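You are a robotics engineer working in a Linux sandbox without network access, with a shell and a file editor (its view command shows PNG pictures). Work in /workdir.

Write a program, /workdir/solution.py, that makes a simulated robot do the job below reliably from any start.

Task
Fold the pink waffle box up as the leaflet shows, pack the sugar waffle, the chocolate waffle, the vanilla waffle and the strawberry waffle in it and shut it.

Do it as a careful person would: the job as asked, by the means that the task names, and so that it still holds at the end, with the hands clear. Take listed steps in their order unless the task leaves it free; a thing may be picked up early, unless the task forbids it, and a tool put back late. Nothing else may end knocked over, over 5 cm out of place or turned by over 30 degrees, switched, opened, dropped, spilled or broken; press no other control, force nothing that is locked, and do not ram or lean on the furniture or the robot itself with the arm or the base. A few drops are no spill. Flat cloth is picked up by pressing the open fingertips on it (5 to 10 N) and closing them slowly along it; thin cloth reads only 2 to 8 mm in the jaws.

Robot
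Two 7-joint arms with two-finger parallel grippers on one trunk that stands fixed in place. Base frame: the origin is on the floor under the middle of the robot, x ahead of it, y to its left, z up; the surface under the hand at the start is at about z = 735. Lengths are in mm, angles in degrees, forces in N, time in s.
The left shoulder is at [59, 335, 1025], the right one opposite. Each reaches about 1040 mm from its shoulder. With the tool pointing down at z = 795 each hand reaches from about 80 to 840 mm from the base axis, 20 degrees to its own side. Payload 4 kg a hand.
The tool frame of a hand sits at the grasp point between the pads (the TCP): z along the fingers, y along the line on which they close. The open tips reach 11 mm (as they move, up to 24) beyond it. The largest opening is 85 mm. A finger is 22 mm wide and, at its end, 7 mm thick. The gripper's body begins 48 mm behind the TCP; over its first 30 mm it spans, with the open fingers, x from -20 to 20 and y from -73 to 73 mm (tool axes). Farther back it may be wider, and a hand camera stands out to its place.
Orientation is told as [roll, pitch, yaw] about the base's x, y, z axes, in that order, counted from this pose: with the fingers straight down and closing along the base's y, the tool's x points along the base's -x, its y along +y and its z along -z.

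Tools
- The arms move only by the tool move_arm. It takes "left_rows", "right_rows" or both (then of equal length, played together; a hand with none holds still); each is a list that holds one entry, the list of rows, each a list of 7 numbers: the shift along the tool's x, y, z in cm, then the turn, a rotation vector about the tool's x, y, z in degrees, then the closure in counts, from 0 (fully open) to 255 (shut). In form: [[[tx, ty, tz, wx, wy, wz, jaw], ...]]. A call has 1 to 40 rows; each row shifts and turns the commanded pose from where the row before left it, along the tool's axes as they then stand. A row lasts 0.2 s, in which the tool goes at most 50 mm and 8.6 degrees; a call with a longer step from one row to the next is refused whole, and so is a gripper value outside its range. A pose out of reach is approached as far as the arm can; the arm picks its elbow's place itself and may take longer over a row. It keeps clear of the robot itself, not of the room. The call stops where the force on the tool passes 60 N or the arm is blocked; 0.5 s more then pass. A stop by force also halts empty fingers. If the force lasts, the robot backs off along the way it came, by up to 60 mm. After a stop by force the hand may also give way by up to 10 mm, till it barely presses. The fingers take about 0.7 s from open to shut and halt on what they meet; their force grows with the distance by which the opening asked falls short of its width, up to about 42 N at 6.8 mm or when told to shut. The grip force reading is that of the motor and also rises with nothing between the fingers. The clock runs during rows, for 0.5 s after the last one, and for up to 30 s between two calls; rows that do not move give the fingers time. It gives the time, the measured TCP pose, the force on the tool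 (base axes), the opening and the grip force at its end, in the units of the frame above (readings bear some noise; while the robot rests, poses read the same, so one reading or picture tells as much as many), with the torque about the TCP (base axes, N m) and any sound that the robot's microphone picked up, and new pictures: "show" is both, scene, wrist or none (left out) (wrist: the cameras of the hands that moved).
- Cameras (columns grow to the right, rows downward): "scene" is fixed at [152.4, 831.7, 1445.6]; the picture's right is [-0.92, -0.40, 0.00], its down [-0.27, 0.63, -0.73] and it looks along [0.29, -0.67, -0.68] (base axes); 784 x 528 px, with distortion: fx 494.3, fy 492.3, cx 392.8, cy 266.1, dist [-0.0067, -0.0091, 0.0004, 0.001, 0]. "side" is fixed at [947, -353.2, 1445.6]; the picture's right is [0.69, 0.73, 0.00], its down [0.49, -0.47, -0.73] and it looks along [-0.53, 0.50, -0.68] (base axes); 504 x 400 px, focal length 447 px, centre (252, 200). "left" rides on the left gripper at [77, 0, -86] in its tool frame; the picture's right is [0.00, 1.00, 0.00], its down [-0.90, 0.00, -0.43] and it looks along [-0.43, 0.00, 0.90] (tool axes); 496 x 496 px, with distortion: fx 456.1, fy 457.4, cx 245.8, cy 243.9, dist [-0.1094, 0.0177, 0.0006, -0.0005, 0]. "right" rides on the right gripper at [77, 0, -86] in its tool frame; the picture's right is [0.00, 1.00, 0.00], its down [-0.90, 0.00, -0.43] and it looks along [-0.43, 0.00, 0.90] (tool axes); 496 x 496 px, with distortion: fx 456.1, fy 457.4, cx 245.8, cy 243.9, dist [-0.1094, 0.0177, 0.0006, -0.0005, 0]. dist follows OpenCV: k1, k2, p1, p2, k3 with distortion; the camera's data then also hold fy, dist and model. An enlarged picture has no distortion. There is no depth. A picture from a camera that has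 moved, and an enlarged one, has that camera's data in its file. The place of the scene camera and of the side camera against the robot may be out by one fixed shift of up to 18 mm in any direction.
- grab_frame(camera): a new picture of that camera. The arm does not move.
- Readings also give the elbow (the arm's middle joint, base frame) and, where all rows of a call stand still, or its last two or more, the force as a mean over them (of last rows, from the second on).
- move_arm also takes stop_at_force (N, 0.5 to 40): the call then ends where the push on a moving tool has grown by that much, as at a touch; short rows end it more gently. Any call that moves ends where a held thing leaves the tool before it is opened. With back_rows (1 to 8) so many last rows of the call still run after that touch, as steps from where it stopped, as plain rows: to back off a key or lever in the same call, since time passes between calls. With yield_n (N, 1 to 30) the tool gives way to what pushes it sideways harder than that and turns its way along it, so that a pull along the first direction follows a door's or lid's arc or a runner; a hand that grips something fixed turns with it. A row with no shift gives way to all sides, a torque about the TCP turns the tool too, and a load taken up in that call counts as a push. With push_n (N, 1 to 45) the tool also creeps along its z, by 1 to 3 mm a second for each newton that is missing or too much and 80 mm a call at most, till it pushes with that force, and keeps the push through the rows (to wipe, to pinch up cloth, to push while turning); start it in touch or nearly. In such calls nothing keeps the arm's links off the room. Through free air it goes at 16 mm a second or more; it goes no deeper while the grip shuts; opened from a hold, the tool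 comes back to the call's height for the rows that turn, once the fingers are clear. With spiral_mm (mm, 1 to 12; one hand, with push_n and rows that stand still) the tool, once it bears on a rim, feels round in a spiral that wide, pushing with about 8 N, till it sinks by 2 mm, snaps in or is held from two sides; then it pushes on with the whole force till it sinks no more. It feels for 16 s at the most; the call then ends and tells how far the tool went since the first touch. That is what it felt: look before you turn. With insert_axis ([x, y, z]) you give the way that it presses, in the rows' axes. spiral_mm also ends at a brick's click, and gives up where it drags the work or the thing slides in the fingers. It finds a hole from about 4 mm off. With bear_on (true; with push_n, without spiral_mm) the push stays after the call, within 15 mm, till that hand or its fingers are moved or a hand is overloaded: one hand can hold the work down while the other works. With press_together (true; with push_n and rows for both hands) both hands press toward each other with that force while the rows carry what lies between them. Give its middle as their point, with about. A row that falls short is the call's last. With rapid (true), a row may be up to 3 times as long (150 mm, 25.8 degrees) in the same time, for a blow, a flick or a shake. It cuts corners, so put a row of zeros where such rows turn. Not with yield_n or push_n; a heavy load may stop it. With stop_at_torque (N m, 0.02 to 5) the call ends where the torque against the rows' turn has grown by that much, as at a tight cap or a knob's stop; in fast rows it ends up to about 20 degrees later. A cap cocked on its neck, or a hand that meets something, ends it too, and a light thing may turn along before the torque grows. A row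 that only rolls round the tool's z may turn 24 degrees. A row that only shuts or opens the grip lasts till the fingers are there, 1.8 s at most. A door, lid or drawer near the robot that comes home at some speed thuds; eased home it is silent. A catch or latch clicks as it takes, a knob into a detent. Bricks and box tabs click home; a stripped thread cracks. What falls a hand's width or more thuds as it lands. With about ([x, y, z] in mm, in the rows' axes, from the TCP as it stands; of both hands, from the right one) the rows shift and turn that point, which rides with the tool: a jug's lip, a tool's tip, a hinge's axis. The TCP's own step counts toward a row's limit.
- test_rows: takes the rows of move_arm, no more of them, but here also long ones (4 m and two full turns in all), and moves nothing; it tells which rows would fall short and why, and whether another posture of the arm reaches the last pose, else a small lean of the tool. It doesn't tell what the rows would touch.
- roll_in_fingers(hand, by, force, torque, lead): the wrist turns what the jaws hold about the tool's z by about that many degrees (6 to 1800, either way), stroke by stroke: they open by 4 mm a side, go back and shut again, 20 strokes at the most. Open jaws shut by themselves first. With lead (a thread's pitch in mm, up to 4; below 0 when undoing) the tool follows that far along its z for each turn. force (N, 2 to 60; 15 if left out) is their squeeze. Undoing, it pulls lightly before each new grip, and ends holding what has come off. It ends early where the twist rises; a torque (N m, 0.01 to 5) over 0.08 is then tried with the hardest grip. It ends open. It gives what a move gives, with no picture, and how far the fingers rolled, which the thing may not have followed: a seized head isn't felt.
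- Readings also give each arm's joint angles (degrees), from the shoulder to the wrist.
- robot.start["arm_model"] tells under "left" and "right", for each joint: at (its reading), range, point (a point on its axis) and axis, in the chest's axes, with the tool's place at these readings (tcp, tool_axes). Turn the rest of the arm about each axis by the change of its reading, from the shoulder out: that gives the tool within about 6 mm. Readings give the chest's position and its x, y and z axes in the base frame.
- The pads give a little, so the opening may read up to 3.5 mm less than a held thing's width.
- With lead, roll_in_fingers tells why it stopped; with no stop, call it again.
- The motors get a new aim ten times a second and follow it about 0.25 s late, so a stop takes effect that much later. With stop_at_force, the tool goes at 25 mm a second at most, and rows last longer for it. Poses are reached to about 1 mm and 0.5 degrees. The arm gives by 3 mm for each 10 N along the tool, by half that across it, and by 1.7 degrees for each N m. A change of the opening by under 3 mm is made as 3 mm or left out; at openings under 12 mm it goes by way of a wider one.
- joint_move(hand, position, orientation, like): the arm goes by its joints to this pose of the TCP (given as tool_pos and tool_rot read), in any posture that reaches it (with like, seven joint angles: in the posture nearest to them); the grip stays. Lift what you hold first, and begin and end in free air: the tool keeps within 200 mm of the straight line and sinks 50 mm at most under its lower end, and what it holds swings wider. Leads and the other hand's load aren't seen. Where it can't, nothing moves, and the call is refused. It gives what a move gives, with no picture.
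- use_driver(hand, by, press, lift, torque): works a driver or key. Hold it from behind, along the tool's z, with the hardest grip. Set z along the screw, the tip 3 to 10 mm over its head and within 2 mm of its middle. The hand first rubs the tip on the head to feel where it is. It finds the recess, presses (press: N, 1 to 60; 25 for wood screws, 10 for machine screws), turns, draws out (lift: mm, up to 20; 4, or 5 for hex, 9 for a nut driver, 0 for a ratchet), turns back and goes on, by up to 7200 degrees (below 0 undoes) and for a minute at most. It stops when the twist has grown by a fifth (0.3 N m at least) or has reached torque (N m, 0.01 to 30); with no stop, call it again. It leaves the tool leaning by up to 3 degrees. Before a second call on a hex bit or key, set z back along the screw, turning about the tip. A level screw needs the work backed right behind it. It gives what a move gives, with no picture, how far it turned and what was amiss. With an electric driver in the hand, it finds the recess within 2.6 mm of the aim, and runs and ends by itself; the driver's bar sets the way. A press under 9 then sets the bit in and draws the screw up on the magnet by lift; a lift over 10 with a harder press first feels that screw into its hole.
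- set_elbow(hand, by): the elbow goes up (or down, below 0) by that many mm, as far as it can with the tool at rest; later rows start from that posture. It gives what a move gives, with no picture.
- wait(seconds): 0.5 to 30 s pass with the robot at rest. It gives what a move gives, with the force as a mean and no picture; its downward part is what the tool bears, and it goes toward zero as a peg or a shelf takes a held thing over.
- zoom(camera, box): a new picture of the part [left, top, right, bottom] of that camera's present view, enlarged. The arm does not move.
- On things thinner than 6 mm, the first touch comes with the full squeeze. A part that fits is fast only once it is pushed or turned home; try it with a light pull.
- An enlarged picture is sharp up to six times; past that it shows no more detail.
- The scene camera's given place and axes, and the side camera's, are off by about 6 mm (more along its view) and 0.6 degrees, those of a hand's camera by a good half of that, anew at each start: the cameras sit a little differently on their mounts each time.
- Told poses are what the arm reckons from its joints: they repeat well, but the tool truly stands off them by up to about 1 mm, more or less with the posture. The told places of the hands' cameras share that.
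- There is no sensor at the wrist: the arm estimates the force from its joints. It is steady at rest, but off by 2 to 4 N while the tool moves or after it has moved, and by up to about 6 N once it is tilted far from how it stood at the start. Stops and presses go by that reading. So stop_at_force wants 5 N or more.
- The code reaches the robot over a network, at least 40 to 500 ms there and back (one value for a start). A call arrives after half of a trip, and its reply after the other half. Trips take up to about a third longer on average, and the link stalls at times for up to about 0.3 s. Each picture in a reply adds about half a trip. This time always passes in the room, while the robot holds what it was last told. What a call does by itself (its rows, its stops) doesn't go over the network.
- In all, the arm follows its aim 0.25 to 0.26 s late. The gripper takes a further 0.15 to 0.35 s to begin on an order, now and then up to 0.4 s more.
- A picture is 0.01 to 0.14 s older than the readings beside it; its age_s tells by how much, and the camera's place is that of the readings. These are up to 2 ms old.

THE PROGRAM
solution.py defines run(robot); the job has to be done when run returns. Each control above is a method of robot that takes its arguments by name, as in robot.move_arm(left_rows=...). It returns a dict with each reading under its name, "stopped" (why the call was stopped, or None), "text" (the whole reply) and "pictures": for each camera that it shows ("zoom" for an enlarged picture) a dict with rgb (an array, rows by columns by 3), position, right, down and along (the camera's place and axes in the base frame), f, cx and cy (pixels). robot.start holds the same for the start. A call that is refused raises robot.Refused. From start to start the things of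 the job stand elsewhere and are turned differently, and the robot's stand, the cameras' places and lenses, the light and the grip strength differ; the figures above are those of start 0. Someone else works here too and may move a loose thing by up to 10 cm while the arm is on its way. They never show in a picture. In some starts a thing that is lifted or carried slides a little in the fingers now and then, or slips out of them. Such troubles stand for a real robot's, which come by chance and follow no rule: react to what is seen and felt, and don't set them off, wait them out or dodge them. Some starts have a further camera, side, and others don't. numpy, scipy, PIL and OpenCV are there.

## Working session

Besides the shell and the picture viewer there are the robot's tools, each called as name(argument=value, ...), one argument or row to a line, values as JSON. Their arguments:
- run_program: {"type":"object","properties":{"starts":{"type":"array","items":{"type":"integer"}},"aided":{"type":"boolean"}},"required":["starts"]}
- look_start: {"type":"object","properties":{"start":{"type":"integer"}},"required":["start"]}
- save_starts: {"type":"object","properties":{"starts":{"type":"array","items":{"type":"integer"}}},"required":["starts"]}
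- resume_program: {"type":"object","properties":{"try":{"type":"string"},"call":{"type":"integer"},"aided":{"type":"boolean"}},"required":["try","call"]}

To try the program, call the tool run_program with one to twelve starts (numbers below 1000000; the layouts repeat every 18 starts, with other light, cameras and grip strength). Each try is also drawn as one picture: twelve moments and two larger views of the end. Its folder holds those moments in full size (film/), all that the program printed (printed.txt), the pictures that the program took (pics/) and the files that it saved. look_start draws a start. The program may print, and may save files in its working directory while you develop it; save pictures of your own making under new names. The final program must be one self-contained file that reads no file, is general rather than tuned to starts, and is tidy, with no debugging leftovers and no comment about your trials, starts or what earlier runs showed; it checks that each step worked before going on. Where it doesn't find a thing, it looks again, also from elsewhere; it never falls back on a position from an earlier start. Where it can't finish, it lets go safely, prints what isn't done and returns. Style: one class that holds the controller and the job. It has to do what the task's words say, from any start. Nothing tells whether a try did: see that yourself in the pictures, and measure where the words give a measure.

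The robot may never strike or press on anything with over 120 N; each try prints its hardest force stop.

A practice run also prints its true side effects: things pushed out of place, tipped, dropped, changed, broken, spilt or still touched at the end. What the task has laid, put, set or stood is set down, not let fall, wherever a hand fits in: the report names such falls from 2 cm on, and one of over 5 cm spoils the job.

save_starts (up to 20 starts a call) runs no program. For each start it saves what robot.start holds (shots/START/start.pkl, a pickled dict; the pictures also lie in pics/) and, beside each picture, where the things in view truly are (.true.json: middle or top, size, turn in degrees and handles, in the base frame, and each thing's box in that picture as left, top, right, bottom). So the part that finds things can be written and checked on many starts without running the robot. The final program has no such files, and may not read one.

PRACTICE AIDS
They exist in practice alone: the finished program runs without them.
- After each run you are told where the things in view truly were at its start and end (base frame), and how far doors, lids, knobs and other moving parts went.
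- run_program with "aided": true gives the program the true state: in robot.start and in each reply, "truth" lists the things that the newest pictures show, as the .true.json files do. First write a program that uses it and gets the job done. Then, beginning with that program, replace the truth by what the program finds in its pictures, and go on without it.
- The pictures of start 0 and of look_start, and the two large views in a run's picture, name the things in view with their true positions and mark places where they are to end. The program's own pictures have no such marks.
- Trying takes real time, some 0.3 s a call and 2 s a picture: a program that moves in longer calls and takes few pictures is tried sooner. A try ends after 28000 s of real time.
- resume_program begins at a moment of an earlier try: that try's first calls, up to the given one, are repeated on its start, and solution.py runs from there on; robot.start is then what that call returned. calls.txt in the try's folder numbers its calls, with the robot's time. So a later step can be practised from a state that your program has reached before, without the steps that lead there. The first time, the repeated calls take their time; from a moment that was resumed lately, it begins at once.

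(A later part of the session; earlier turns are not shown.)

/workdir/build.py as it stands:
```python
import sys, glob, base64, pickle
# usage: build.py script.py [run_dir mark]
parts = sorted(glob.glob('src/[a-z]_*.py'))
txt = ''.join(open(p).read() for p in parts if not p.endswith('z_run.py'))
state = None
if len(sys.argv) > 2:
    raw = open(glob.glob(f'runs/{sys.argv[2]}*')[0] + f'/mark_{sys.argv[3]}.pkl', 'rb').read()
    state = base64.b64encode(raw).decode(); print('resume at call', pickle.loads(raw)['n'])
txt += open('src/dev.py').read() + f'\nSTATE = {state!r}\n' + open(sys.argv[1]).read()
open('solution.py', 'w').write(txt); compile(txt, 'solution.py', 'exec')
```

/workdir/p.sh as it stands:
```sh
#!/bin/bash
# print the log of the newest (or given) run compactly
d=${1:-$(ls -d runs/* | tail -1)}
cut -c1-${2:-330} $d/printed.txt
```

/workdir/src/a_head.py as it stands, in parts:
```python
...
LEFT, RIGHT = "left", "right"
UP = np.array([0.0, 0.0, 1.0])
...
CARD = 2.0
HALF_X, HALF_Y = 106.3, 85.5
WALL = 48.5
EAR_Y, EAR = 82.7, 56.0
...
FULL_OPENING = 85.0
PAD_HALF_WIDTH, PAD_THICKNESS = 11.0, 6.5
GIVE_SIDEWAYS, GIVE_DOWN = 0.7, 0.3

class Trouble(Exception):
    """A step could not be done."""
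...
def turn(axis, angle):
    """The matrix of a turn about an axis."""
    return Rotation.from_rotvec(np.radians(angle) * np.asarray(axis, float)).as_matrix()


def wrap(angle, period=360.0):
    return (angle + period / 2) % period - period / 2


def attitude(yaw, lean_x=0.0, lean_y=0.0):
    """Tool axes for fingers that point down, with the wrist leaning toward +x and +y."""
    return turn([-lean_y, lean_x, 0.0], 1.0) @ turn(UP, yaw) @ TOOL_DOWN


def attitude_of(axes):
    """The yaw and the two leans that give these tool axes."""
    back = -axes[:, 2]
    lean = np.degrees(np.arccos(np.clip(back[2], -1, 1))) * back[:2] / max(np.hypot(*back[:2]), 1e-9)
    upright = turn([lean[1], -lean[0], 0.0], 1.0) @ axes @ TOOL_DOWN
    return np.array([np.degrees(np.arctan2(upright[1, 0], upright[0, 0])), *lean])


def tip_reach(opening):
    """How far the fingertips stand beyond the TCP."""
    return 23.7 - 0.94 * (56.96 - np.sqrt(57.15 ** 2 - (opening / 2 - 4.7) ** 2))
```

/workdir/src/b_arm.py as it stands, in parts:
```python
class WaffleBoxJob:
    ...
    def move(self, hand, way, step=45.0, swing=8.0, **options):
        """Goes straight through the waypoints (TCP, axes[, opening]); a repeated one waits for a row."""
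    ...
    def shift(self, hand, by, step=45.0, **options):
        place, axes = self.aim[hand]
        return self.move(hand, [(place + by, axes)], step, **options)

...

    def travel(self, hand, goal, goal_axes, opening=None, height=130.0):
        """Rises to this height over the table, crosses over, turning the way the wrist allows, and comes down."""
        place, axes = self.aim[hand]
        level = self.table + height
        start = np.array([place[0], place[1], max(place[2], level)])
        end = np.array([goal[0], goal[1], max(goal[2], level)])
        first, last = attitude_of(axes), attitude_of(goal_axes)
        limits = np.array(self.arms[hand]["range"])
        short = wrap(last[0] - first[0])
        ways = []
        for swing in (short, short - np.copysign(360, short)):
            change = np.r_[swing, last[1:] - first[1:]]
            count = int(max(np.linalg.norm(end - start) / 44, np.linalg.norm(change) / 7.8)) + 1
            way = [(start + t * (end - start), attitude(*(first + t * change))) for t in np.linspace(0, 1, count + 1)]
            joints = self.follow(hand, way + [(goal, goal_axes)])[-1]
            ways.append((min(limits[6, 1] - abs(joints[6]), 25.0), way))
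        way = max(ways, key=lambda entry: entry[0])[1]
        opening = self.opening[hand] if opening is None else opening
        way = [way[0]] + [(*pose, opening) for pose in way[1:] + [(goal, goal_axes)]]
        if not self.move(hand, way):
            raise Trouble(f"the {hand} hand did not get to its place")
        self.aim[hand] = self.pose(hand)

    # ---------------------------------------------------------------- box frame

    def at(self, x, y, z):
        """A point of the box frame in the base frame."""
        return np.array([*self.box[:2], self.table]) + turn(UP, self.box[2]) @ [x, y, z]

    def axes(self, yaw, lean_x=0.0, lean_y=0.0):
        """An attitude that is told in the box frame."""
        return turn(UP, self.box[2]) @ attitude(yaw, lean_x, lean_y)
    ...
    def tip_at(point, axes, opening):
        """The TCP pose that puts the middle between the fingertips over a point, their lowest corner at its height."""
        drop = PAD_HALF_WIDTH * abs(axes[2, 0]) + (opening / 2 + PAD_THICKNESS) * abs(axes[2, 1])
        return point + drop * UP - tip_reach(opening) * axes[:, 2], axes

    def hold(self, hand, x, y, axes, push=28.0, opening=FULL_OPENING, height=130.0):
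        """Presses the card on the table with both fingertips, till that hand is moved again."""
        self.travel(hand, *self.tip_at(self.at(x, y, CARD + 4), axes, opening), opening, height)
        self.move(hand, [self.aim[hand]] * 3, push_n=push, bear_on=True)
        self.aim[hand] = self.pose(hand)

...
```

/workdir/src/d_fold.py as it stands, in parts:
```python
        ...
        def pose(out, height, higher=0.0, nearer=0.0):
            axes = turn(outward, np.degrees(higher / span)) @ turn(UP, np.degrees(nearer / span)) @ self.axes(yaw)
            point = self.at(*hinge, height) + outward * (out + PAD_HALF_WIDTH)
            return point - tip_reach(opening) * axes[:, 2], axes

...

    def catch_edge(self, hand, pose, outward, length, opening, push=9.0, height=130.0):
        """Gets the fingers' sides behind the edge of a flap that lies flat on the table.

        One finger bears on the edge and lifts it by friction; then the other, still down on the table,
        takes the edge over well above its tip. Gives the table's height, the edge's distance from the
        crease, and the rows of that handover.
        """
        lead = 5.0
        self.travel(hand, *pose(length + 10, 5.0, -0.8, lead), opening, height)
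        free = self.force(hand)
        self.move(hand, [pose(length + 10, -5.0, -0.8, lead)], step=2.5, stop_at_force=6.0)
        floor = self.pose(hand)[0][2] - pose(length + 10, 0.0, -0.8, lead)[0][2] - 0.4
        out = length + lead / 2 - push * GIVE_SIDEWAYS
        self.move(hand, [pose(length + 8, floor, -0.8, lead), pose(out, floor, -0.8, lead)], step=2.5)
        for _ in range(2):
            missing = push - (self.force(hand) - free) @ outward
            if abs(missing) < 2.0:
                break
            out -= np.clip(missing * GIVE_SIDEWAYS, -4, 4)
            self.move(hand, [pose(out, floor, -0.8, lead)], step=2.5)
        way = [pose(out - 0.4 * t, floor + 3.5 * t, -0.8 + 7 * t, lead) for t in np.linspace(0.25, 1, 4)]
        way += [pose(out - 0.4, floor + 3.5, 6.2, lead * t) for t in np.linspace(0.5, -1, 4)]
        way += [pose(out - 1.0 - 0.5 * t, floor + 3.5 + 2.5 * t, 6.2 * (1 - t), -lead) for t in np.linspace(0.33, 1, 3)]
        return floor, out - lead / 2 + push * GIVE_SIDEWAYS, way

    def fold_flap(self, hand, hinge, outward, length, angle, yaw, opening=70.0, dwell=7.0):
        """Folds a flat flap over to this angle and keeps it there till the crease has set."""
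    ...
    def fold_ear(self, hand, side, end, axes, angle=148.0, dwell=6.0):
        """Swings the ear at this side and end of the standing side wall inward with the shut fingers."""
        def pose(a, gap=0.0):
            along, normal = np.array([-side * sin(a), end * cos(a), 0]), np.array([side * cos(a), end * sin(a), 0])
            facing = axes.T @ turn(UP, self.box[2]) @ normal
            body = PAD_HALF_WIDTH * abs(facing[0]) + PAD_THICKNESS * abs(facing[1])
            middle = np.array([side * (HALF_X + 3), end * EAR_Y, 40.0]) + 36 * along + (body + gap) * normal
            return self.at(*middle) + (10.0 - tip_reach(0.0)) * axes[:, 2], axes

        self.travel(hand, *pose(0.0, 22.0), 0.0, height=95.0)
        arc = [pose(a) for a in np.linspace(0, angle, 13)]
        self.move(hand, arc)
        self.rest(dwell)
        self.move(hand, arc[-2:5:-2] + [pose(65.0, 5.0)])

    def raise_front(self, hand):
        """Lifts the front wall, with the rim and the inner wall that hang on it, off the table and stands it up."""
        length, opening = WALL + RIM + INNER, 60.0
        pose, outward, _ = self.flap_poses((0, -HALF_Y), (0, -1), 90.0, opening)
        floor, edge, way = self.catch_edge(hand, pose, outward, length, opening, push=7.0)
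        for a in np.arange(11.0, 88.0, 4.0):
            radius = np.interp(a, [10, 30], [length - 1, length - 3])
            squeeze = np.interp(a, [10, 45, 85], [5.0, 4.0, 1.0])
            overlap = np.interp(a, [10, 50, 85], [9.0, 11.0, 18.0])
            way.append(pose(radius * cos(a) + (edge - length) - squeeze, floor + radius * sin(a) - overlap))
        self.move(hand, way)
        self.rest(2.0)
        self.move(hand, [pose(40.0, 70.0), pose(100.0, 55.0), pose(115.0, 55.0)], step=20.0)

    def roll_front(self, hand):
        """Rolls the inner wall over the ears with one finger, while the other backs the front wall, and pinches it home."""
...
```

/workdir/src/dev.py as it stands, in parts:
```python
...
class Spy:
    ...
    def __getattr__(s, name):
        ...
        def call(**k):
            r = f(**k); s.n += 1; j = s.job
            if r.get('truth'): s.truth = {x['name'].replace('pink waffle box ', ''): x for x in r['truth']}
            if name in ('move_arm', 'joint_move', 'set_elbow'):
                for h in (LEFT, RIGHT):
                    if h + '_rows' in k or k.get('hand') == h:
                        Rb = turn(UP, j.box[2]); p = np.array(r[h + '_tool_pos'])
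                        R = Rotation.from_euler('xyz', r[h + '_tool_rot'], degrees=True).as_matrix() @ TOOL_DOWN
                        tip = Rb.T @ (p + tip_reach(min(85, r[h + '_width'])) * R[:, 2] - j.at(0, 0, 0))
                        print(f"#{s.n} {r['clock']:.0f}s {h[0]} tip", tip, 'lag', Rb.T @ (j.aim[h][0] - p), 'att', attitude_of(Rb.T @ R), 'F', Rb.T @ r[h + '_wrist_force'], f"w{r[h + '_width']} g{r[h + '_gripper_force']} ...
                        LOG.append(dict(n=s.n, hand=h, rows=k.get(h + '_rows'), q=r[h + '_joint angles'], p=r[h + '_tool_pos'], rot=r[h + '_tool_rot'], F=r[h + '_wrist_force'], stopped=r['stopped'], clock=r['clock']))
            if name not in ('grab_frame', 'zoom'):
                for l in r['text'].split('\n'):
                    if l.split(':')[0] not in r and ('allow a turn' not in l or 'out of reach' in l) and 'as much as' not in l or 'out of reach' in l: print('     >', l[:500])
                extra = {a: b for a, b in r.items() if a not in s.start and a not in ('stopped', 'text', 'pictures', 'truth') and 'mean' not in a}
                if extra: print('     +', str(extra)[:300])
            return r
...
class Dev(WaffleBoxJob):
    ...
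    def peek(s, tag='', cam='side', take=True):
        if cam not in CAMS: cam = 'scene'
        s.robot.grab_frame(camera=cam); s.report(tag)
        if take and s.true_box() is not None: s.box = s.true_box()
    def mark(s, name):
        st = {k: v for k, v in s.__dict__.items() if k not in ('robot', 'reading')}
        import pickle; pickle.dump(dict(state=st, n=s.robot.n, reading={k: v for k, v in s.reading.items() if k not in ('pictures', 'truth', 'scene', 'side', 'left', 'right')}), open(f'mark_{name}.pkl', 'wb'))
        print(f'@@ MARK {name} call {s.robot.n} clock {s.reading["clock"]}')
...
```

```bash
cd /workdir && ./p.sh runs/018_start1 200 | grep -v "^     +" | head -48
```

```text
#30 64s l tip [59.1 -7.7 15. ] lag [ 3.7 -0.7 14.4] att [-0.4 15.  -0. ] F [-1.9  0.1 -0.2] w85.2 g0.2 q [ -1  54 -32  93  25  56 143] 
#31 66s l tip [139.4 119.9  81.2] lag [0.6 0.  0.3] att [-0.1  8.   0.2] F [-0.7  0.5 -0.3] w0.0 g26.4 q [-16  48 -35  84  26  65 158] 
#32 74s r tip [  0.7 -40.    7. ] lag [-0.7 -0.   1.8] att [ 90.6   0.4 -15. ] F [-0.3  0.2 -1. ] w85.2 g0.0 q [  50   50    2   91  -22   29 -122] 
#33 75s r tip [  2.3 -36.7   5. ] lag [-1.6 -3.3  2. ] att [ 90.6   0.3 -15.1] F [-2.  -7.9 16.2] w85.6 g1.2 q [  50   50    2   90  -23   29 -122] 
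#34 77s l tip [141.  117.4  29.7] lag [-0.2  1.3  0.4] att [-0.1  8.   0.1] F [-0.5 -0.4 -0.8] w0.0 g26.6 q [-15  52 -33  86  29  59 156] 
#35 80s l tip [77.8 59.7 30.1] lag [ 0.3 -0.8 -0. ] att [ 0.2  7.9 -0.2] F [-1.5  0.1  0. ] w0.0 g26.2 q [-10  47 -32  99  28  51 147] 
#37 88s l tip [ 81.3 112.6  30.1] lag [ 0.5 -0.7 -0. ] att [0.2 8.  0. ] F [-0.7 -1.3 -0.1] w0.0 g26.6 q [-16  47 -33  99  29  52 152] 
#38 91s l tip [-145.2  119.2   31.2] lag [ 0.  -0.4 -0.5] att [ 0.3 21.7 -0.2] F [-1.2 -1.1  1.4] w0.0 g26.7 q [-20  39 -34 128  26  43 148] 
#39 94s l tip [-84.1  58.6  30.7] lag [ 0.4 -0.1 -0. ] att [ 0.2 22.1  0.1] F [-2.3  0.1  1.2] w0.0 g22.5 q [-12  44 -35 115  22  51 145] 
#41 102s l tip [-87.5 111.2  30.5] lag [0.6 0.3 0.3] att [ 0.1 22.2  0.3] F [-4.3 -1.8  1.3] w0.0 g25.9 q [-19  43 -34 117  24  51 151] 
#42 104s l tip [  1.5 109.4 104. ] lag [0.8 0.6 0.9] att [ 0.  10.   0.2] F [-2.4 -0.2  1. ] w85.2 g0.1 q [-21  34 -37 110  22  54 154] 
#43 105s r tip [  0.  -34.2   6.2] lag [ 2.3 -2.5 23.8] att [ 90.3   0.1 -15.3] F [ 0.9 -0.1 -1. ] w85.2 g0.0 q [  51   50    2   91  -23   29 -122] stopped in row 2 (right hand): the held thing left 
#44 108s r tip [ 139.5 -120.5   81.2] lag [0.5 0.4 0.3] att [90.1 -0.1 -7.8] F [-0.1  0.8 -0.5] w0.0 g26.4 q [  41   48   10   72  -16   56 -118] 
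#45 110s l tip [ 0.6 88.5  8.1] lag [-0.6 -0.6 -0.2] att [ 0.  10.   0.2] F [-0.9 -2.1 -0.8] w85.2 g0.1 q [-13  45 -30 114  31  40 144] 
#46 111s l tip [ 0.7 88.3  3.7] lag [-0.   0.3  4.4] att [ 0.1  9.2 -0.1] F [-1.6 -0.5 26.4] w85.6 g0.4 q [-12  46 -29 115  32  38 143] 
#47 112s r tip [ 138.3 -116.4   32. ] lag [-0.5 -0.7 -1.8] att [90.   0.1 -8.3] F [ 1.   0.7 -1. ] w0.0 g26.6 q [  41   52    9   74  -18   50 -116] 
#48 116s r tip [ 79.3 -57.4  28. ] lag [1.4 0.5 2.1] att [90.1 -0.1 -7.8] F [-1.2 -0.2  0. ] w0.0 g26.6 q [  49   52    9   75  -17   49 -126] 
#50 124s r tip [  82.8 -113.2   28.9] lag [1.4 0.7 1.2] att [90.  -0.2 -7.9] F [ 0.9  0.9 -0.5] w0.0 g26.6 q [  45   48    8   84  -17   44 -120] 
#51 126s r tip [-139.3 -116.9   28.6] lag [ 1.6 -0.4  1.5] att [90.  -0.1 -7.9] F [-0.5  0.4 -0.5] w0.0 g26.9 q [  67   36    8  113  -20   25 -135] 
#52 129s r tip [-86.  -70.7  28.5] lag [ 5.1 13.3  1.6] att [89.6  0.7 -6.4] F [ -8.4 -22.9   8. ] w0.0 g26.7 q [  64   42    9   98  -17   36 -136] 
#54 137s r tip [ -83.3 -113.7   30.2] lag [-0.8  1.2 -0.1] att [89.9 -0.  -8. ] F [ 1.4  1.5 -0.3] w0.0 g26.3 q [  60   38    7  107  -19   29 -131] 
== ears #55 box [429.  203.2   0.5] est-true [-27.4 -17.   -2.8] tilt 0 iw=1.4 lbe=-1.4 lfe=15.0 ls=82.9 rbe=84.8 rs=74.7 wt=1.1
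@@ MARK ears call 55 clock 137.2
#56 140s r tip [   0.7 -206.3    4.4] lag [-0.7  0.1  0.5] att [94.3  0.9 -0. ] F [ 0.5 -0.3 -0.1] w59.5 g0.0 q [  47   46   10   96  -12   39 -116] 
#57 141s r tip [   0.3 -207.2    0.7] lag [-0.3  1.  -5.8] att [94.3  0.6 -0.1] F [-0.4  0.2  0.9] w59.5 g0.1 q [  47   47   10   96  -12   38 -116] touch
#58 143s r tip [   0.9 -199.9    0.7] lag [-0.8  5.9 -0.3] att [93.5  0.5  0.4] F [ -0.2 -10.    2.9] w60.0 g0.3 q [  48   47   11   95  -12   40 -118] 
#59 144s r tip [   1.  -199.8    0.6] lag [-0.9  4.  -0.2] att [93.5  0.4  0.2] F [ 0.7 -7.7  2.3] w60.0 g0.9 q [  48   47   10   95  -12   39 -117] 
#60 151s r tip [   0.3 -103.2   80.5] lag [-0.3  0.7 -1.5] att [90.   0.   0.2] F [ 0.7 -3.7  3.1] w60.0 g1.0 q [  57   47   15   77  -13   58 -130] 
#62 155s r tip [   0.1 -210.8   55.2] lag [-0.1 -0.7 -0.3] att [89.9 -0.1  0. ] F [-0.2  1.8 -0.1] w59.5 g0.0 q [  50   41   14   96  -13   45 -119] 
== raised #63 box [428.4 202.8   0.4] est-true [0.6 0.4 0.1] tilt 0 fw=28.1 iw=9.8 lbe=-1.4 lfe=46.7 ls=62.7 rbe=84.8 rs=74.7 wt=20.4
@@ MARK raised call 63 clock 155.3
#64 158s r tip [   0.4 -209.    56.4] lag [-0.4 -1.   0. ] att [ 0.1 -7.9  0.1] F [ 0.1  1.1 -1.2] w39.6 g0.1 q [  83   54   66  104  -56   55 -175] 
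#65 161s r tip [   0.1 -135.    76.6] lag [ -0.1  57.4 -24.2] att [-0.  -8.1  0.2] F [ 0.4 -1.8  1.1] w39.6 g0.1 q [  88   88  110   92  -87  102 -176] 
     > right hand out of reach, approached as far as the arm can: row 8 (row 8: joint 7 at its end (1 is at the shoulder); short by 7.0 mm and 0.0 degrees)
== flat #66 box [428.1 202.4   0.4] est-true [ 0.3  0.4 -0. ] tilt 0 fw=56.2 iw=16.6 lbe=-1.4 lfe=69.5 ls=59.3 rbe=84.8 rfe=82.7 wt=34.6
#67 162s r tip [   0.  -134.9   75.3] lag [ -0.2  55.  -57.7] att [-0.1 -8.   0. ] F [ 1.1 -1.3  1.4] w36.4 g0.1 q [  88   89  112   92  -89  104 -176] 
     > right hand out of reach, approached as far as the arm can: row 1 (row 1: joint 7 at its end (1 is at the shoulder); short by 33.0 mm and 0.0 degrees)
== down #68 box [428.1 202.4   0.4] est-true [ 0.3  0.4 -0. ] tilt 0 fw=55.2 iw=16.9 lbe=-1.4 lfe=68.9 ls=59.6 rbe=84.8 rfe=82.7 wt=35.4
#69 163s r tip [  -0.2 -133.7   72.4] lag [  0.2  50.7 -56.9] att [-0.1 -8.   0. ] F [ 0.5 -1.1  0. ] w4.8 g0.1 q [  88   87  110   92  -87  102 -176] 
     > right hand out of reach, approached as far as the arm can: row 1 (row 1: joint 7 at its end (1 is at the shoulder); short by 38.0 mm and 0.0 degrees)
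== pinched #70 box [428.1 202.4   0.4] est-true [ 0.3  0.4 -0. ] tilt 0 fw=49.3 iw=14.3 lbe=-1.4 lfe=65.7 ls=61.5 rbe=84.8 rfe=82.7 wt=29.8
#71 165s r tip [  -0.3 -129.7   66.2] lag [ 0.3 47.  15.3] att [ 0.6 -7.8 -0.6] F [ 1.5 -2.   2.6] w29.5 g0.0 q [  89   86  106   92  -86   98 -175] 
     > right hand out of reach, approached as far as the arm can: row 1 (row 1: joint 7 at its end (1 is at the shoulder); short by 30.0 mm and 1.0 degrees)
== rolled #72 box [428.1 202.4   0.4] est-true [ 0.3  0.4 -0. ] tilt 0 fw=56.8 iw=17.5 lbe=-1.4 lfe=70.1 ls=59.7 rbe=84.8 rfe=82.7 wt=37.4
== rolled #73 box [428.  202.4   0.4] est-true [0.1 0.  0. ] tilt 0 fw=56.8 iw=17.5 lbe=-1.4 lfe=70.1 ls=59.7 rbe=84.8 rs=74.7 wt=37.4
@@ MARK rolled call 73 clock 164.8
```

View /workdir/runs/018_start1/film.png

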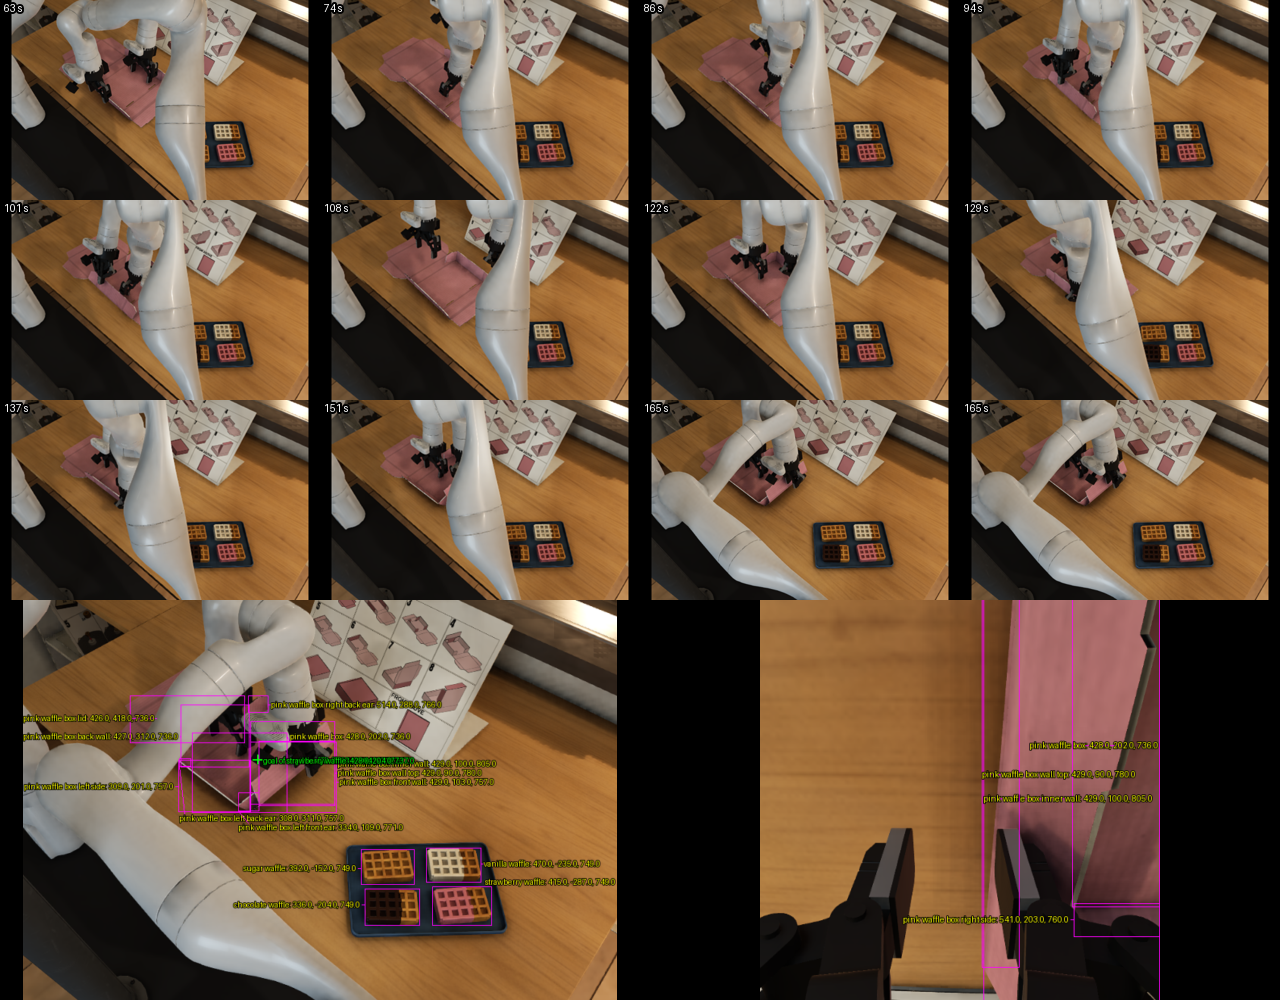

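```bash
cd /workdir && python3 - <<'E'
p='/workdir/src/b_arm.py'; s=open(p).read()
a=s.index('    def travel(self'); b=s.index('    # ---------------------------------------------------------------- box frame')
s=s[:a]+'''    def travel(self, hand, goal, goal_axes, opening=None, height=130.0):
        """Rises to this height over the table, crosses over, turning the way the wrist allows, and comes down."""
        place, axes = self.aim[hand]
        level = self.table + height + tip_reach(0.0)
        start = np.array([place[0], place[1], max(place[2], level)])
        end = np.array([goal[0], goal[1], max(goal[2], level)])
        first, last = attitude_of(axes), attitude_of(goal_axes)
        first[0], last[0] = MIDDLE_YAW[hand] + wrap(np.array([first[0], last[0]]) - MIDDLE_YAW[hand])
        count = int(max(np.linalg.norm(end - start) / 44, np.linalg.norm(last - first) / 7.8)) + 1
        way = [(start + t * (end - start), attitude(*(first + t * (last - first)))) for t in np.linspace(0, 1, count + 1)]
        opening = self.opening[hand] if opening is None else opening
        way = [way[0]] + [(*pose, opening) for pose in way[1:] + [(goal, goal_axes)]]
        if not self.move(hand, way):
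            raise Trouble(f"the {hand} hand did not get to its place")

'''+s[b:]
a=s.index('    def hold(self')
s=s[:a]+'''    def hold(self, hand, x, y, axes, push=28.0, height=130.0):
        """Presses the card on the table with both fingertips, till that hand is moved again."""
        self.travel(hand, *self.tip_at(self.at(x, y, CARD + 3), axes, FULL_OPENING), FULL_OPENING, height)
        self.move(hand, [self.aim[hand]] * 3, push_n=push, bear_on=True, insert_axis=[float(v) for v in -UP @ axes])
        self.aim[hand] = self.pose(hand)

    def lift_off(self, hand):
        """Takes a hand that presses straight off the card."""
        for _ in range(3):
            done = self.shift(hand, 25.0 * UP, step=12.5)
            self.aim[hand] = self.pose(hand)
            if done or self.aim[hand][0][2] > self.table + 20:
                break

    def drag(self, hand, goal, side=1):
        """Takes the box by a standing side wall and slides it to a new pose (x, y, yaw)."""
        axes = self.axes(90 if hand == LEFT else -90)
        over = self.tip_at(self.at(side * (HALF_X + 4), 0, 14), axes, 0.0)
        self.travel(hand, *over, 45.0, height=70.0)
        place = over[0] + self.at(-4 * side, 0, 0) - self.at(0, 0, 0)
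        self.move(hand, [(*over, 20.0), (place, axes, 0.0)] + [(place, axes)] * 4)
        origin = self.at(0, 0, 0)
        change = np.r_[goal[:2] - self.box[:2], 0.0]
        swing = wrap(goal[2] - self.box[2])
        way = [(origin + t * change + turn(UP, t * swing) @ (place - origin), turn(UP, t * swing) @ axes)
               for t in np.linspace(0, 1, 2 + int(max(np.linalg.norm(change) / 20, abs(swing) / 4)))]
        self.box = np.array(goal, float)
        self.move(hand, way + way[-1:] + [(*way[-1], 45.0)] * 4)
'''
open(p,'w').write(s)
p='/workdir/src/a_head.py'; s=open(p).read()
s=s.replace("GIVE_SIDEWAYS, GIVE_DOWN = 0.7, 0.3","GIVE_SIDEWAYS = 0.7\nMIDDLE_YAW = {LEFT: 120.0, RIGHT: -100.0}")
open(p,'w').write(s)
p='/workdir/src/d_fold.py'; s=open(p).read()
s=s.replace("end * EAR_Y, 40.0]) + 36 * along","end * EAR_Y, 20.0]) + 38 * along").replace("(10.0 - tip_reach(0.0))","(2.0 - tip_reach(0.0))").replace("0.0, height=95.0)","0.0, height=70.0)")
s=s.replace("(0, -1), 90.0, opening)","(0, -1), -90.0, opening)").replace("height=130.0","height=70.0")
open(p,'w').write(s)
p='/workdir/src/dev.py'; s=open(p).read()
s=s.replace("and 'mean' not in a}","and 'mean' not in a and 'reach' not in a}")
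open(p,'w').write(s)
E
cat > exp.py <<'E'
def script(j):
    Dev.hook = lambda s, tag: s.peek(tag, take=False)
    j.peek('start', 'scene')
    j.hold(RIGHT, -70, 0, j.axes(-90, 0, -20))
    j.fold_flap(LEFT, (HALF_X, 0), (1, 0), WALL, 140, 0)
    j.lift_off(RIGHT)
    j.travel(RIGHT, *j.tip_at(j.at(0, -80, 80), j.axes(-90, 0, -20), 85), height=70)
    j.peek('far wall'); j.mark('far')
    j.drag(LEFT, np.array([480., 240, 0]))
    j.peek('dragged')
    j.travel(LEFT, *j.tip_at(j.at(-175, 0, 70), j.axes(0), 70), 70, height=70)
    j.hold(RIGHT, 30, 0, j.axes(-90, 0, -20), height=70)
    j.fold_flap(LEFT, (-HALF_X, 0), (-1, 0), WALL, 140, 0)
    j.peek('near wall'); j.mark('near')
    j.lift_off(RIGHT)
    j.hold(RIGHT, 0, -35, j.axes(-90, 0, -20), push=20, height=10)
    j.fold_ear(LEFT, -1, 1, j.axes(0))
    j.fold_ear(LEFT, 1, 1, j.axes(0))
    j.travel(LEFT, *j.tip_at(j.at(0, 120, 70), j.axes(0, 10), 0), 85, height=70)
    j.lift_off(RIGHT)
    j.travel(RIGHT, *j.tip_at(j.at(140, -120, 70), j.axes(-90, 0, -12), 0), 0, height=70)
    j.hold(LEFT, 0, 88, j.axes(0, 10), height=70)
    j.peek('back ears')
    j.fold_ear(RIGHT, 1, -1, j.axes(-90, 0, -12))
    j.fold_ear(RIGHT, -1, -1, j.axes(-90))
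    j.peek('ears'); j.mark('ears')
    j.raise_front(RIGHT)
    j.peek('raised'); j.mark('raised')
    j.roll_front(RIGHT)
    j.peek('rolled'); j.peek('rolled', 'scene'); j.mark('rolled')
E
python3 build.py exp.py
```

```text
(no output)
```

run_program(
  starts=[1],
  aided=true,
)

```text
start 1: the program ran to its end; ended at 168 s after 72 calls; force stops 0; side effects: waffle box is still touched; waffle box lid is still touched; picture: runs/019_start1/film.png
truly, at the start (base frame, mm): pink waffle box middle [380.0, 149.0, 736.0], turned -6.0 degrees; sugar waffle middle [392.0, -152.0, 749.0], turned 135.0 degrees; pink waffle box inside top [380.0, 150.0, 737.0], turned -6.0 degrees; chocolate waffle middle [336.0, -204.0, 749.0], turned 130.0 degrees; vanilla waffle middle [470.0, -235.0, 749.0], turned 132.0 degrees; strawberry waffle middle [415.0, -287.0, 749.0], turned 136.0 degrees; pink waffle box right side middle [510.0, 136.0, 736.0], turned to 0.0 degrees (shut 90.0, open 0.0); waffle box leaflet middle [738.0, 118.0, 868.0], turned -92.0 degrees; pink waffle box right front ear middle [498.0, 24.0, 736.0], turned to -0.0 degrees (shut 90.0, open 0.0); pink waffle box right back ear middle [521.0, 244.0, 736.0], turned to 0.0 degrees (shut 90.0, open 0.0); pink waffle box front wall middle [368.0, 39.0, 736.0], turned to -0.0 degrees (shut 90.0, open 0.0); pink waffle box wall top middle [366.0, 13.0, 736.0], turned to -0.0 degrees (shut 90.0, open 0.0); pink waffle box back wall middle [391.0, 258.0, 736.0], turned to -0.0 degrees (shut 90.0, open 0.0); pink waffle box inner wall middle [363.0, -14.0, 736.0], turned to -0.0 degrees (shut 90.0, open 0.0); pink waffle box right lid wing middle [523.0, 354.0, 736.0], turned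 to 0.0 degrees (shut 90.0, open 0.0); waffle tray middle [403.0, -219.0, 741.0], turned 43.0 degrees
truly, at the end (base frame, mm): pink waffle box middle [485.0, 241.0, 736.0], turned 0.0 degrees; pink waffle box inside top [485.0, 243.0, 737.0], turned 0.0 degrees; chocolate waffle middle [336.0, -204.0, 749.0], turned 130.0 degrees; vanilla waffle middle [470.0, -235.0, 749.0], turned 132.0 degrees; strawberry waffle middle [415.0, -287.0, 749.0], turned 136.0 degrees; pink waffle box back wall middle [485.0, 351.0, 736.0], turned to -0.0 degrees (shut 90.0, open 0.0); pink waffle box wall top middle [485.0, 158.0, 786.0], turned to 71.2 degrees (shut 90.0, open 0.0); pink waffle box inner wall middle [485.0, 162.0, 763.0], turned to 107.3 degrees (shut 90.0, open 0.0); pink waffle box right back ear middle [565.0, 326.0, 761.0], turned to 87.4 degrees (shut 90.0, open 0.0); pink waffle box front wall middle [485.0, 156.0, 761.0], turned to 89.6 degrees (shut 90.0, open 0.0); pink waffle box right front ear middle [563.0, 159.0, 761.0], turned to 89.6 degrees (shut 90.0, open 0.0); pink waffle box lid middle [484.0, 457.0, 736.0], turned to 0.0 degrees (shut 90.0, open 0.0); pink waffle box left back ear middle [354.0, 350.0, 737.0], turned to 1.4 degrees (shut 90.0, open 0.0); pink waffle box right side middle [592.0, 242.0, 761.0], turned to 88.5 degrees (shut 90.0, open 0.0); pink waffle box left side middle [355.0, 241.0, 736.0], turned to 0.0 degrees (shut 90.0, open 0.0); pink waffle box left front ear middle [355.0, 129.0, 736.0], turned to 0.1 degrees (shut 90.0, open 0.0)
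truly, parts that move: pink waffle box right side turns from 90 (shut) to 0 (open) degrees: 0 at the start, 0 to 138.5 on the way, 88.5 at the end; pink waffle box right front ear turns from 90 (shut) to 0 (open) degrees: -0 at the start, -5.6 to 147.9 on the way, 89.6 at the end; pink waffle box right back ear turns from 90 (shut) to 0 (open) degrees: 0 at the start, -5.6 to 149.7 on the way, 87.4 at the end; pink waffle box front wall turns from 90 (shut) to 0 (open) degrees: -0 at the start, -0 to 91.1 on the way, 89.6 at the end; pink waffle box wall top turns from 90 (shut) to 0 (open) degrees: -0 at the start, -0 to 79.8 on the way, 71.2 at the end; pink waffle box back wall turns from 90 (shut) to 0 (open) degrees: -0 at the start, -0 to -0 on the way, -0 at the end; pink waffle box inner wall turns from 90 (shut) to 0 (open) degrees: -0 at the start, -0 to 107.3 on the way, 107.3 at the end; pink waffle box right lid wing turns from 90 (shut) to 0 (open) degrees: 0 at the start, 0 to 0 on the way, 0 at the end
-2.8  2. ] w60.0 g1.0 q [ 36  58 -29  57  26  70  29] 
     + {'left_still pressing with': 28, "right joints allow a turn about the tool's z of": [240.0, -160.0]}
     + {'left_still pressing with': 28}
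#61 153s r tip [  -0.  -211.5   55.4] lag [-0.2  0.  -0.5] att [-89.8   0.5  -0.1] F [ 0.7  1.9 -0.3] w59.5 g0.0 q [ 24  51 -29  79  27  57  31] 
     + {'left_still pressing with': 28, "right joints allow a turn about the tool's z of": [260.0, -170.0]}
== raised #62 box [485.  241.4   0.2] est-true [-0.6 -0.2 -0. ] tilt 0 fw=27.5 iw=1.4 rbe=87.4 rfe=86.4 rs=74.6 wt=26.9
@@ MARK raised call 62 clock 153.2
#63 156s r tip [  -0.2 -209.4   56.2] lag [ 0.  -0.6  0.3] att [ 0.3 -7.4  0.1] F [ 1.4  0.5 -1. ] w40.0 g0.0 q [ 18  54 -46  86  51  57 100] 
     + {'left_still pressing with': 28, "right joints allow a turn about the tool's z of": [360.0, -80.0]}
#64 160s r tip [  0.  -74.9  55.1] lag [-0.2 -2.5 -2.6] att [ 0.1 -7.6 -0.3] F [1.7 1.4 4.7] w40.0 g1.4 q [ 34  63 -45  61  50  69 102] 
     + {'left_still pressing with': 28, "right joints allow a turn about the tool's z of": [330.0, -80.0]}
== flat #65 box [484.9 241.4   0.1] est-true [ 0.1 -0.   0. ] tilt 0 fw=88.9 iw=11.7 rbe=87.4 rfe=107.7 rs=86.5 wt=77.4
#66 163s r tip [  0.4 -72.6  46.8] lag [ -0.6  -6.7 -30.3] att [-0.2 -7.7 -1.5] F [-5.8 -5.6 39.8] w24.8 g28.3 q [ 34  63 -45  62  50  66 101] 
     + {'left_still pressing with': 28, "right joints allow a turn about the tool's z of": [330.0, -80.0]}
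== down #67 box [484.9 241.4   0.1] est-true [ 0.1 -0.   0. ] tilt 0 fw=91.1 iw=26.4 rbe=87.4 rfe=106.5 rs=91.7 wt=79.7
#68 165s r tip [  1.  -76.   38.9] lag [ -1.1  -6.5 -23.2] att [ 0.1 -7.8 -1.3] F [-3.4 -1.5 30.3] w19.9 g12.2 q [ 34  64 -45  63  51  66 101] 
     + {'left_still pressing with': 28, "right joints allow a turn about the tool's z of": [330.0, -80.0]}
== pinched #69 box [484.9 241.7   0.1] est-true [ 0.1 -0.3  0.1] tilt 0 fw=90.9 iw=87.8 rbe=87.4 rfe=97.2 rs=91.7 wt=53.2
#70 168s r tip [  0.2 -82.7  81.2] lag [-0.4 -0.2  0.3] att [ 0.1 -7.5 -0.2] F [ 0.6  0.2 -2.2] w29.5 g0.1 q [ 34  61 -45  61  48  71 103] 
     + {'left_still pressing with': 28, "right joints allow a turn about the tool's z of": [330.0, -80.0]}
== rolled #71 box [485.  241.4   0.2] est-true [0. 0. 0.] tilt 0 fw=89.6 iw=107.3 lbe=1.4 rbe=87.4 rfe=89.6 rs=88.5 wt=71.2
== rolled #72 box [485.  241.4   0.2] est-true [0. 0. 0.] tilt 0 fw=89.6 iw=107.3 lbe=1.4 rbe=87.4 rfe=89.6 rs=88.5 wt=71.2
@@ MARK rolled call 72 clock 167.9
```

```bash
cd /workdir && sed -i "s/and 'reach' not in a}/and 'reach' not in a and 'allow' not in a and 'still' not in a}/" src/dev.py; ./p.sh runs/019_start1 200 | grep -v "^     +" | head -64; grep "^     +" runs/019_start1/printed.txt | grep -v "allow a turn\|still pressing" | head
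```

```text
== start #1 box [379.6 148.9  -5.8] est-true [-379.6 -148.9    5.8] tilt 0 
#2 4s r tip [-70.9  -0.7   9.8] lag [ 0.9  0.7 -1. ] att [-90.    0.3 -20.2] F [-0.8  0.4  0.3] w85.2 g0.1 q [ 44  48 -21 106  29  12   1] 
#3 6s r tip [-69.5  -0.2   6.2] lag [-0.5  0.3  2.6] att [-90.1   0.1 -20.3] F [-2.4 -7.4 24.4] w85.6 g1.6 q [ 44  48 -20 106  29  11   1] 
#4 8s l tip [174.6  -0.    4.4] lag [ 1.2 -0.   0.7] att [ 3.6 -0.   0.7] F [-0.7  0.1 -0.3] w70.3 g0.1 q [  7  53 -25  88  28  45 139] 
#5 9s l tip [175.8  -0.7   0.7] lag [ 0.   0.7 -5.6] att [ 3.6 -0.   0.6] F [-0.9 -0.8  0.5] w70.3 g0.8 q [  7  53 -25  88  28  45 139] touch
#6 11s l tip [167.1   1.5   1.9] lag [-4.9 -1.5 -1.6] att [ 3.4 -0.6  0.8] F [10.4  1.  -0.4] w70.3 g0.2 q [  7  52 -25  90  28  43 138] 
#7 12s l tip [167.1   1.6   1.6] lag [-3.5 -1.6 -1.3] att [ 3.4 -0.5  0.7] F [8.6 1.3 0.1] w70.3 g0.4 q [  7  52 -25  90  28  43 138] 
#8 18s l tip [90.3 -0.  27.1] lag [-0.8  0.1 -2. ] att [ 0.3 -0.2 -0.2] F [3.  0.1 3.8] w70.8 g0.6 q [  8  44 -26 104  30  39 134] 
#10 28s l tip [134.3   0.3  60.2] lag [ 1.  -0.3  0.6] att [ 0.3  0.1 -0.1] F [-0.3 -0.1 -0.4] w70.3 g0.1 q [  5  45 -29  94  27  49 140] 
#11 29s r tip [-70.6  -1.1  15.6] lag [ 1.   0.9 15.6] att [-89.8   0.2 -20.2] F [-1.1  0.7 -1.2] w85.2 g0.0 q [ 43  47 -22 106  29  12   2] 
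#12 30s r tip [ -0.5 -79.6  84.7] lag [ 0.5 -0.4 -0.9] att [-90.3  -0.1 -19.7] F [-0.2  1.7  1.2] w85.2 g0.1 q [ 20  39 -35 109  25  23  16] 
== far wall #13 box [379.2 150.2  -5.7] est-true [ 0.4 -1.3 -0.1] tilt 0 rbe=-0.9 rfe=-0.8 rs=81.5
@@ MARK far call 13 clock 30.4
#14 34s l tip [109.7   0.7  15.8] lag [ 0.5 -0.6  0.7] att [90.2  0.2 -0.2] F [-1.1 -1.1  0.2] w45.1 g0.1 q [ 20  43  -5 101   6  37  66] 
#15 36s l tip [105.9   0.8  13.7] lag [ 0.3 -0.7  0.2] att [90.2  0.2 -0.2] F [-0.7 -0.2 -0.2] w2.4 g27.4 q [ 20  42  -5 102   6  36  66] 
#16 40s l tip [105.5   0.6  16. ] lag [ 0.8 -0.6  0.5] att [90.   0.1  0.1] F [-1.5 -0.5 -0.4] w44.9 g0.0 q [ 6 48 -6 87  6 45 76] 
== dragged #17 box [480.  239.6   0.2] est-true [ 0.   0.4 -0.2] tilt 0 rbe=-0.8 rfe=-0.8 rs=81.5
#18 44s l tip [-176.2   -0.4   69.4] lag [1.2 0.3 0.6] att [0.1 0.1 0.1] F [-0.5 -0.5  0.3] w70.0 g0.1 q [ -5  23 -32 137  29  25 129] 
#19 46s r tip [30.8 -0.1  9. ] lag [-0.8  0.1 -0.2] att [-90.1  -0.1 -19.8] F [-0.6  0.8  1.2] w85.2 g0.0 q [ 32  69 -36  57  26  46  32] 
#20 48s r tip [31.7  0.5  6.2] lag [-1.7 -0.5  2.6] att [-90.2  -0.1 -20.1] F [-4.9 -5.5 20.5] w85.6 g1.0 q [ 32  69 -36  57  26  46  32] 
#21 49s l tip [-176.8    0.     4.9] lag [ 1.  -0.   0.1] att [ 3.6  0.  -0.6] F [-0.1 -0.6 -0.7] w70.0 g0.0 q [ 14  34  -9 141  42   8 113] 
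#22 50s l tip [-177.    -1.1    0.8] lag [ 1.2  1.1 -5.8] att [ 3.6  0.  -0.6] F [-0.1  0.   0.5] w70.0 g0.4 q [ 15  34  -7 141  42   7 113] touch
#23 52s l tip [-166.     1.2    0.8] lag [ 3.9 -1.2 -0.3] att [ 3.   0.4 -0.5] F [-7.6 -1.1  4.1] w70.3 g1.4 q [ 11  35 -11 139  42  10 115] 
#24 59s l tip [-87.9   0.8  24.1] lag [-0.  -0.7  1. ] att [ 0.2  0.  -0.1] F [-0.5 -0.1 -0.4] w70.0 g0.1 q [ -4  37 -27 125  37  26 128] 
#26 68s l tip [-134.9    1.5   60.1] lag [-0.4 -1.5  0.8] att [ 0.2 -0.1 -0.1] F [-0.2 -0.2 -0.6] w70.0 g0.1 q [ -7  28 -32 131  33  28 128] 
== near wall #27 box [486.4 242.6   0.3] est-true [-6.4 -3.  -0.1] tilt 0 rbe=-0.8 rfe=-0.8 rs=81.3
@@ MARK near call 27 clock 68.4
#28 70s r tip [24.1 -3.9  7.2] lag [ 1.2  1.3 24. ] att [-90.2  -0.2 -19.8] F [ 1.5  2.2 -0.1] w85.2 g0.0 q [ 32  69 -36  57  26  46  32] stopped in row 2 (right hand): the held thing left the tool; t
#29 71s r tip [23.9 -3.7 32.4] lag [ 0.2 -0.2 -0.2] att [-90.2  -0.2 -19.8] F [-0.5  0.9 -1.7] w85.2 g0.0 q [ 32  67 -36  57  25  48  32] 
#30 72s r tip [  0.1 -36.    8.5] lag [-0.   0.9  0.3] att [-90.1  -0.2 -19.8] F [0.  1.  0.9] w85.2 g0.0 q [ 29  64 -35  69  26  39  29] 
#31 73s r tip [  0.9 -34.6   6.3] lag [-0.9 -0.4  2.5] att [-90.2  -0.1 -20. ] F [-3.5 -4.8 17.6] w85.6 g1.0 q [ 29  65 -35  69  26  39  30] 
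#32 75s l tip [-143.1  121.8   17.7] lag [ 0.8 -1.2  0.3] att [ 0.2 -0.   0.1] F [-0.5 -0.2  0.1] w0.0 g26.3 q [-26  33 -26 135  44  20 142] 
#33 78s l tip [-79.4  58.9  17. ] lag [ 1.1 -1.6  1. ] att [ 0.2 -0.1 -0.1] F [-1.1 -0.9  0.7] w0.0 g26.6 q [-16  37 -28 124  38  27 138] 
#35 86s l tip [-82.4 114.2  17.5] lag [ 1.  -1.3  0.5] att [ 0.2 -0.1  0.1] F [-0.4 -1.5  0.7] w0.0 g27.0 q [-26  37 -29 125  39  27 145] 
#36 88s l tip [142.5 123.1  18. ] lag [-0.2 -2.4 -0. ] att [ 0.2 -0.1 -0. ] F [ 0.8 -0.  -1.4] w0.0 g26.9 q [-21  56 -33  78  33  56 160] 
#37 92s l tip [78.1 58.9 17.3] lag [ 0.3 -1.6  0.7] att [ 0.2  0.  -0.1] F [-0.9  0.3  1.1] w0.0 g26.3 q [-16  50 -32  93  34  47 149] 
#39 100s l tip [ 81.  114.7  18.2] lag [ 0.4 -1.9 -0.2] att [ 0.2 -0.   0.1] F [ 0.1  0.3 -1.2] w0.0 g26.4 q [-23  51 -33  92  35  48 155] 
#40 102s l tip [  2.6 121.7  84.1] lag [-0.3 -1.7  0.8] att [0.2 9.9 0.1] F [-0.8 -0.4  0. ] w85.2 g0.0 q [-26  44 -36  95  28  60 160] 
#41 103s r tip [ -0.6 -35.7  16.9] lag [ 1.5  1.1 14.4] att [-90.2   0.  -20.2] F [ 0.7  1.  -2.2] w85.2 g0.1 q [ 29  64 -35  69  26  40  30] 
#42 105s r tip [ 140.8 -118.8   73.1] lag [-0.7 -1.4 -0.8] att [-89.6  -0.1 -11.7] F [-0.2 -0.4 -1.1] w0.0 g26.7 q [ 25  68 -35  37  24  72  47] 
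#43 107s l tip [-0.2 90.7  6.7] lag [ 0.2 -2.7  0.2] att [0.2 9.9 0. ] F [-0.  -0.5  0.4] w85.2 g0.0 q [-21  52 -32  98  32  50 152] 
#44 108s l tip [ 0.1 90.3  3.8] lag [-0.  -2.3  3.1] att [ 0.2  9.5 -0.1] F [-7.2  0.5 27. ] w85.6 g0.7 q [-20  52 -32  99  33  49 152] 
== back ears #45 box [484.  241.2  -0. ] est-true [2.4 1.4 0.3] tilt 0 rbe=87.4 rfe=-0.8 rs=77.6
#46 110s r tip [ 139.  -119.7   19.9] lag [-1.1 -0.7 -1.9] att [-89.8  -0.3 -11.8] F [ 0.7  0.5 -0.3] w0.0 g26.4 q [ 24  70 -34  43  25  64  46] 
#47 113s r tip [ 78.6 -55.4  19.2] lag [ 1.2 -0.7 -1.2] att [-89.8  -0.2 -11.7] F [-0.7 -0.2  0.1] w0.0 g26.3 q [ 31  69 -34  46  26  62  37] 
#49 122s r tip [  83.8 -112.9   19.1] lag [-1.4 -1.4 -1.1] att [-89.8  -0.3 -11.8] F [0.5 0.7 0.1] w0.0 g25.8 q [ 24  65 -34  58  26  56  38] 
#50 124s r tip [-136.9 -120.4   18.1] lag [-0.8 -0.4 -0.1] att [-89.8  -0.2   0.3] F [ 1.3  0.5 -0.1] w0.0 g26.7 q [ 42  52 -28  86  29  50  10] 
#51 128s r tip [-78.4 -55.5  18.4] lag [-1.  -1.1 -0.4] att [-89.9  -0.3   0.3] F [ 0.5 -0.5 -0.8] w0.0 g26.2 q [ 44  61 -28  64  28  62  18] 
#53 135s r tip [ -81.3 -114.5   19. ] lag [-0.9 -0.4 -1. ] att [-89.8  -0.3   0.2] F [ 1.8  2.3 -0.9] w0.0 g26.5 q [ 39  55 -28  77  28  54  17] 
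== ears #54 box [484.4 241.2   0.1] est-true [-0.4 -0.  -0.1] tilt 0 rbe=87.4 rs=74.6
@@ MARK ears call 54 clock 135.4
#55 138s r tip [   1.6 -205.9    6.7] lag [-1.5 -0.4 -1.7] att [-85.7   0.5   0.2] F [ 0.6  1.1 -0.7] w60.0 g0.0 q [ 25  57 -29  79  31  53  32] 
#56 139s r tip [   1.5 -205.6    0.9] lag [-1.3 -0.6 -6. ] att [-85.7   0.1   0.1] F [ 0.6  1.5 -1.3] w59.5 g0.0 q [ 25  57 -29  80  31  52  32] touch
#57 141s r tip [   1.3 -199.5    1. ] lag [-1.4  5.5 -0.4] att [-86.1   1.    0.7] F [-0.5 -9.6  2.6] w60.0 g0.0 q [ 26  58 -29  78  30  54  32] 
#58 142s r tip [   1.1 -199.6    1. ] lag [-1.2  3.1 -0.3] att [-85.9   1.    0.4] F [ 0.3 -5.6  1.5] w60.4 g0.7 q [ 26  58 -29  78  30  53  32] 
#59 149s r tip [   1.  -103.1   80.9] lag [-1.1 -0.  -1.7] att [-89.9   0.4   0. ] F [ 0.1 -2.8  2. ] w60.0 g1.0 q [ 36  58 -29  57  26  70  29] 
#61 153s r tip [  -0.  -211.5   55.4] lag [-0.2  0.  -0.5] att [-89.8   0.5  -0.1] F [ 0.7  1.9 -0.3] w59.5 g0.0 q [ 24  51 -29  79  27  57  31] 
== raised #62 box [485.  241.4   0.2] est-true [-0.6 -0.2 -0. ] tilt 0 fw=27.5 iw=1.4 rbe=87.4 rfe=86.4 rs=74.6 wt=26.9
@@ MARK raised call 62 clock 153.2
#63 156s r tip [  -0.2 -209.4   56.2] lag [ 0.  -0.6  0.3] att [ 0.3 -7.4  0.1] F [ 1.4  0.5 -1. ] w40.0 g0.0 q [ 18  54 -46  86  51  57 100] 
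#64 160s r tip [  0.  -74.9  55.1] lag [-0.2 -2.5 -2.6] att [ 0.1 -7.6 -0.3] F [1.7 1.4 4.7] w40.0 g1.4 q [ 34  63 -45  61  50  69 102] 
== flat #65 box [484.9 241.4   0.1] est-true [ 0.1 -0.   0. ] tilt 0 fw=88.9 iw=11.7 rbe=87.4 rfe=107.7 rs=86.5 wt=77.4
#66 163s r tip [  0.4 -72.6  46.8] lag [ -0.6  -6.7 -30.3] att [-0.2 -7.7 -1.5] F [-5.8 -5.6 39.8] w24.8 g28.3 q [ 34  63 -45  62  50  66 101] 
== down #67 box [484.9 241.4   0.1] est-true [ 0.1 -0.   0. ] tilt 0 fw=91.1 iw=26.4 rbe=87.4 rfe=106.5 rs=91.7 wt=79.7
```

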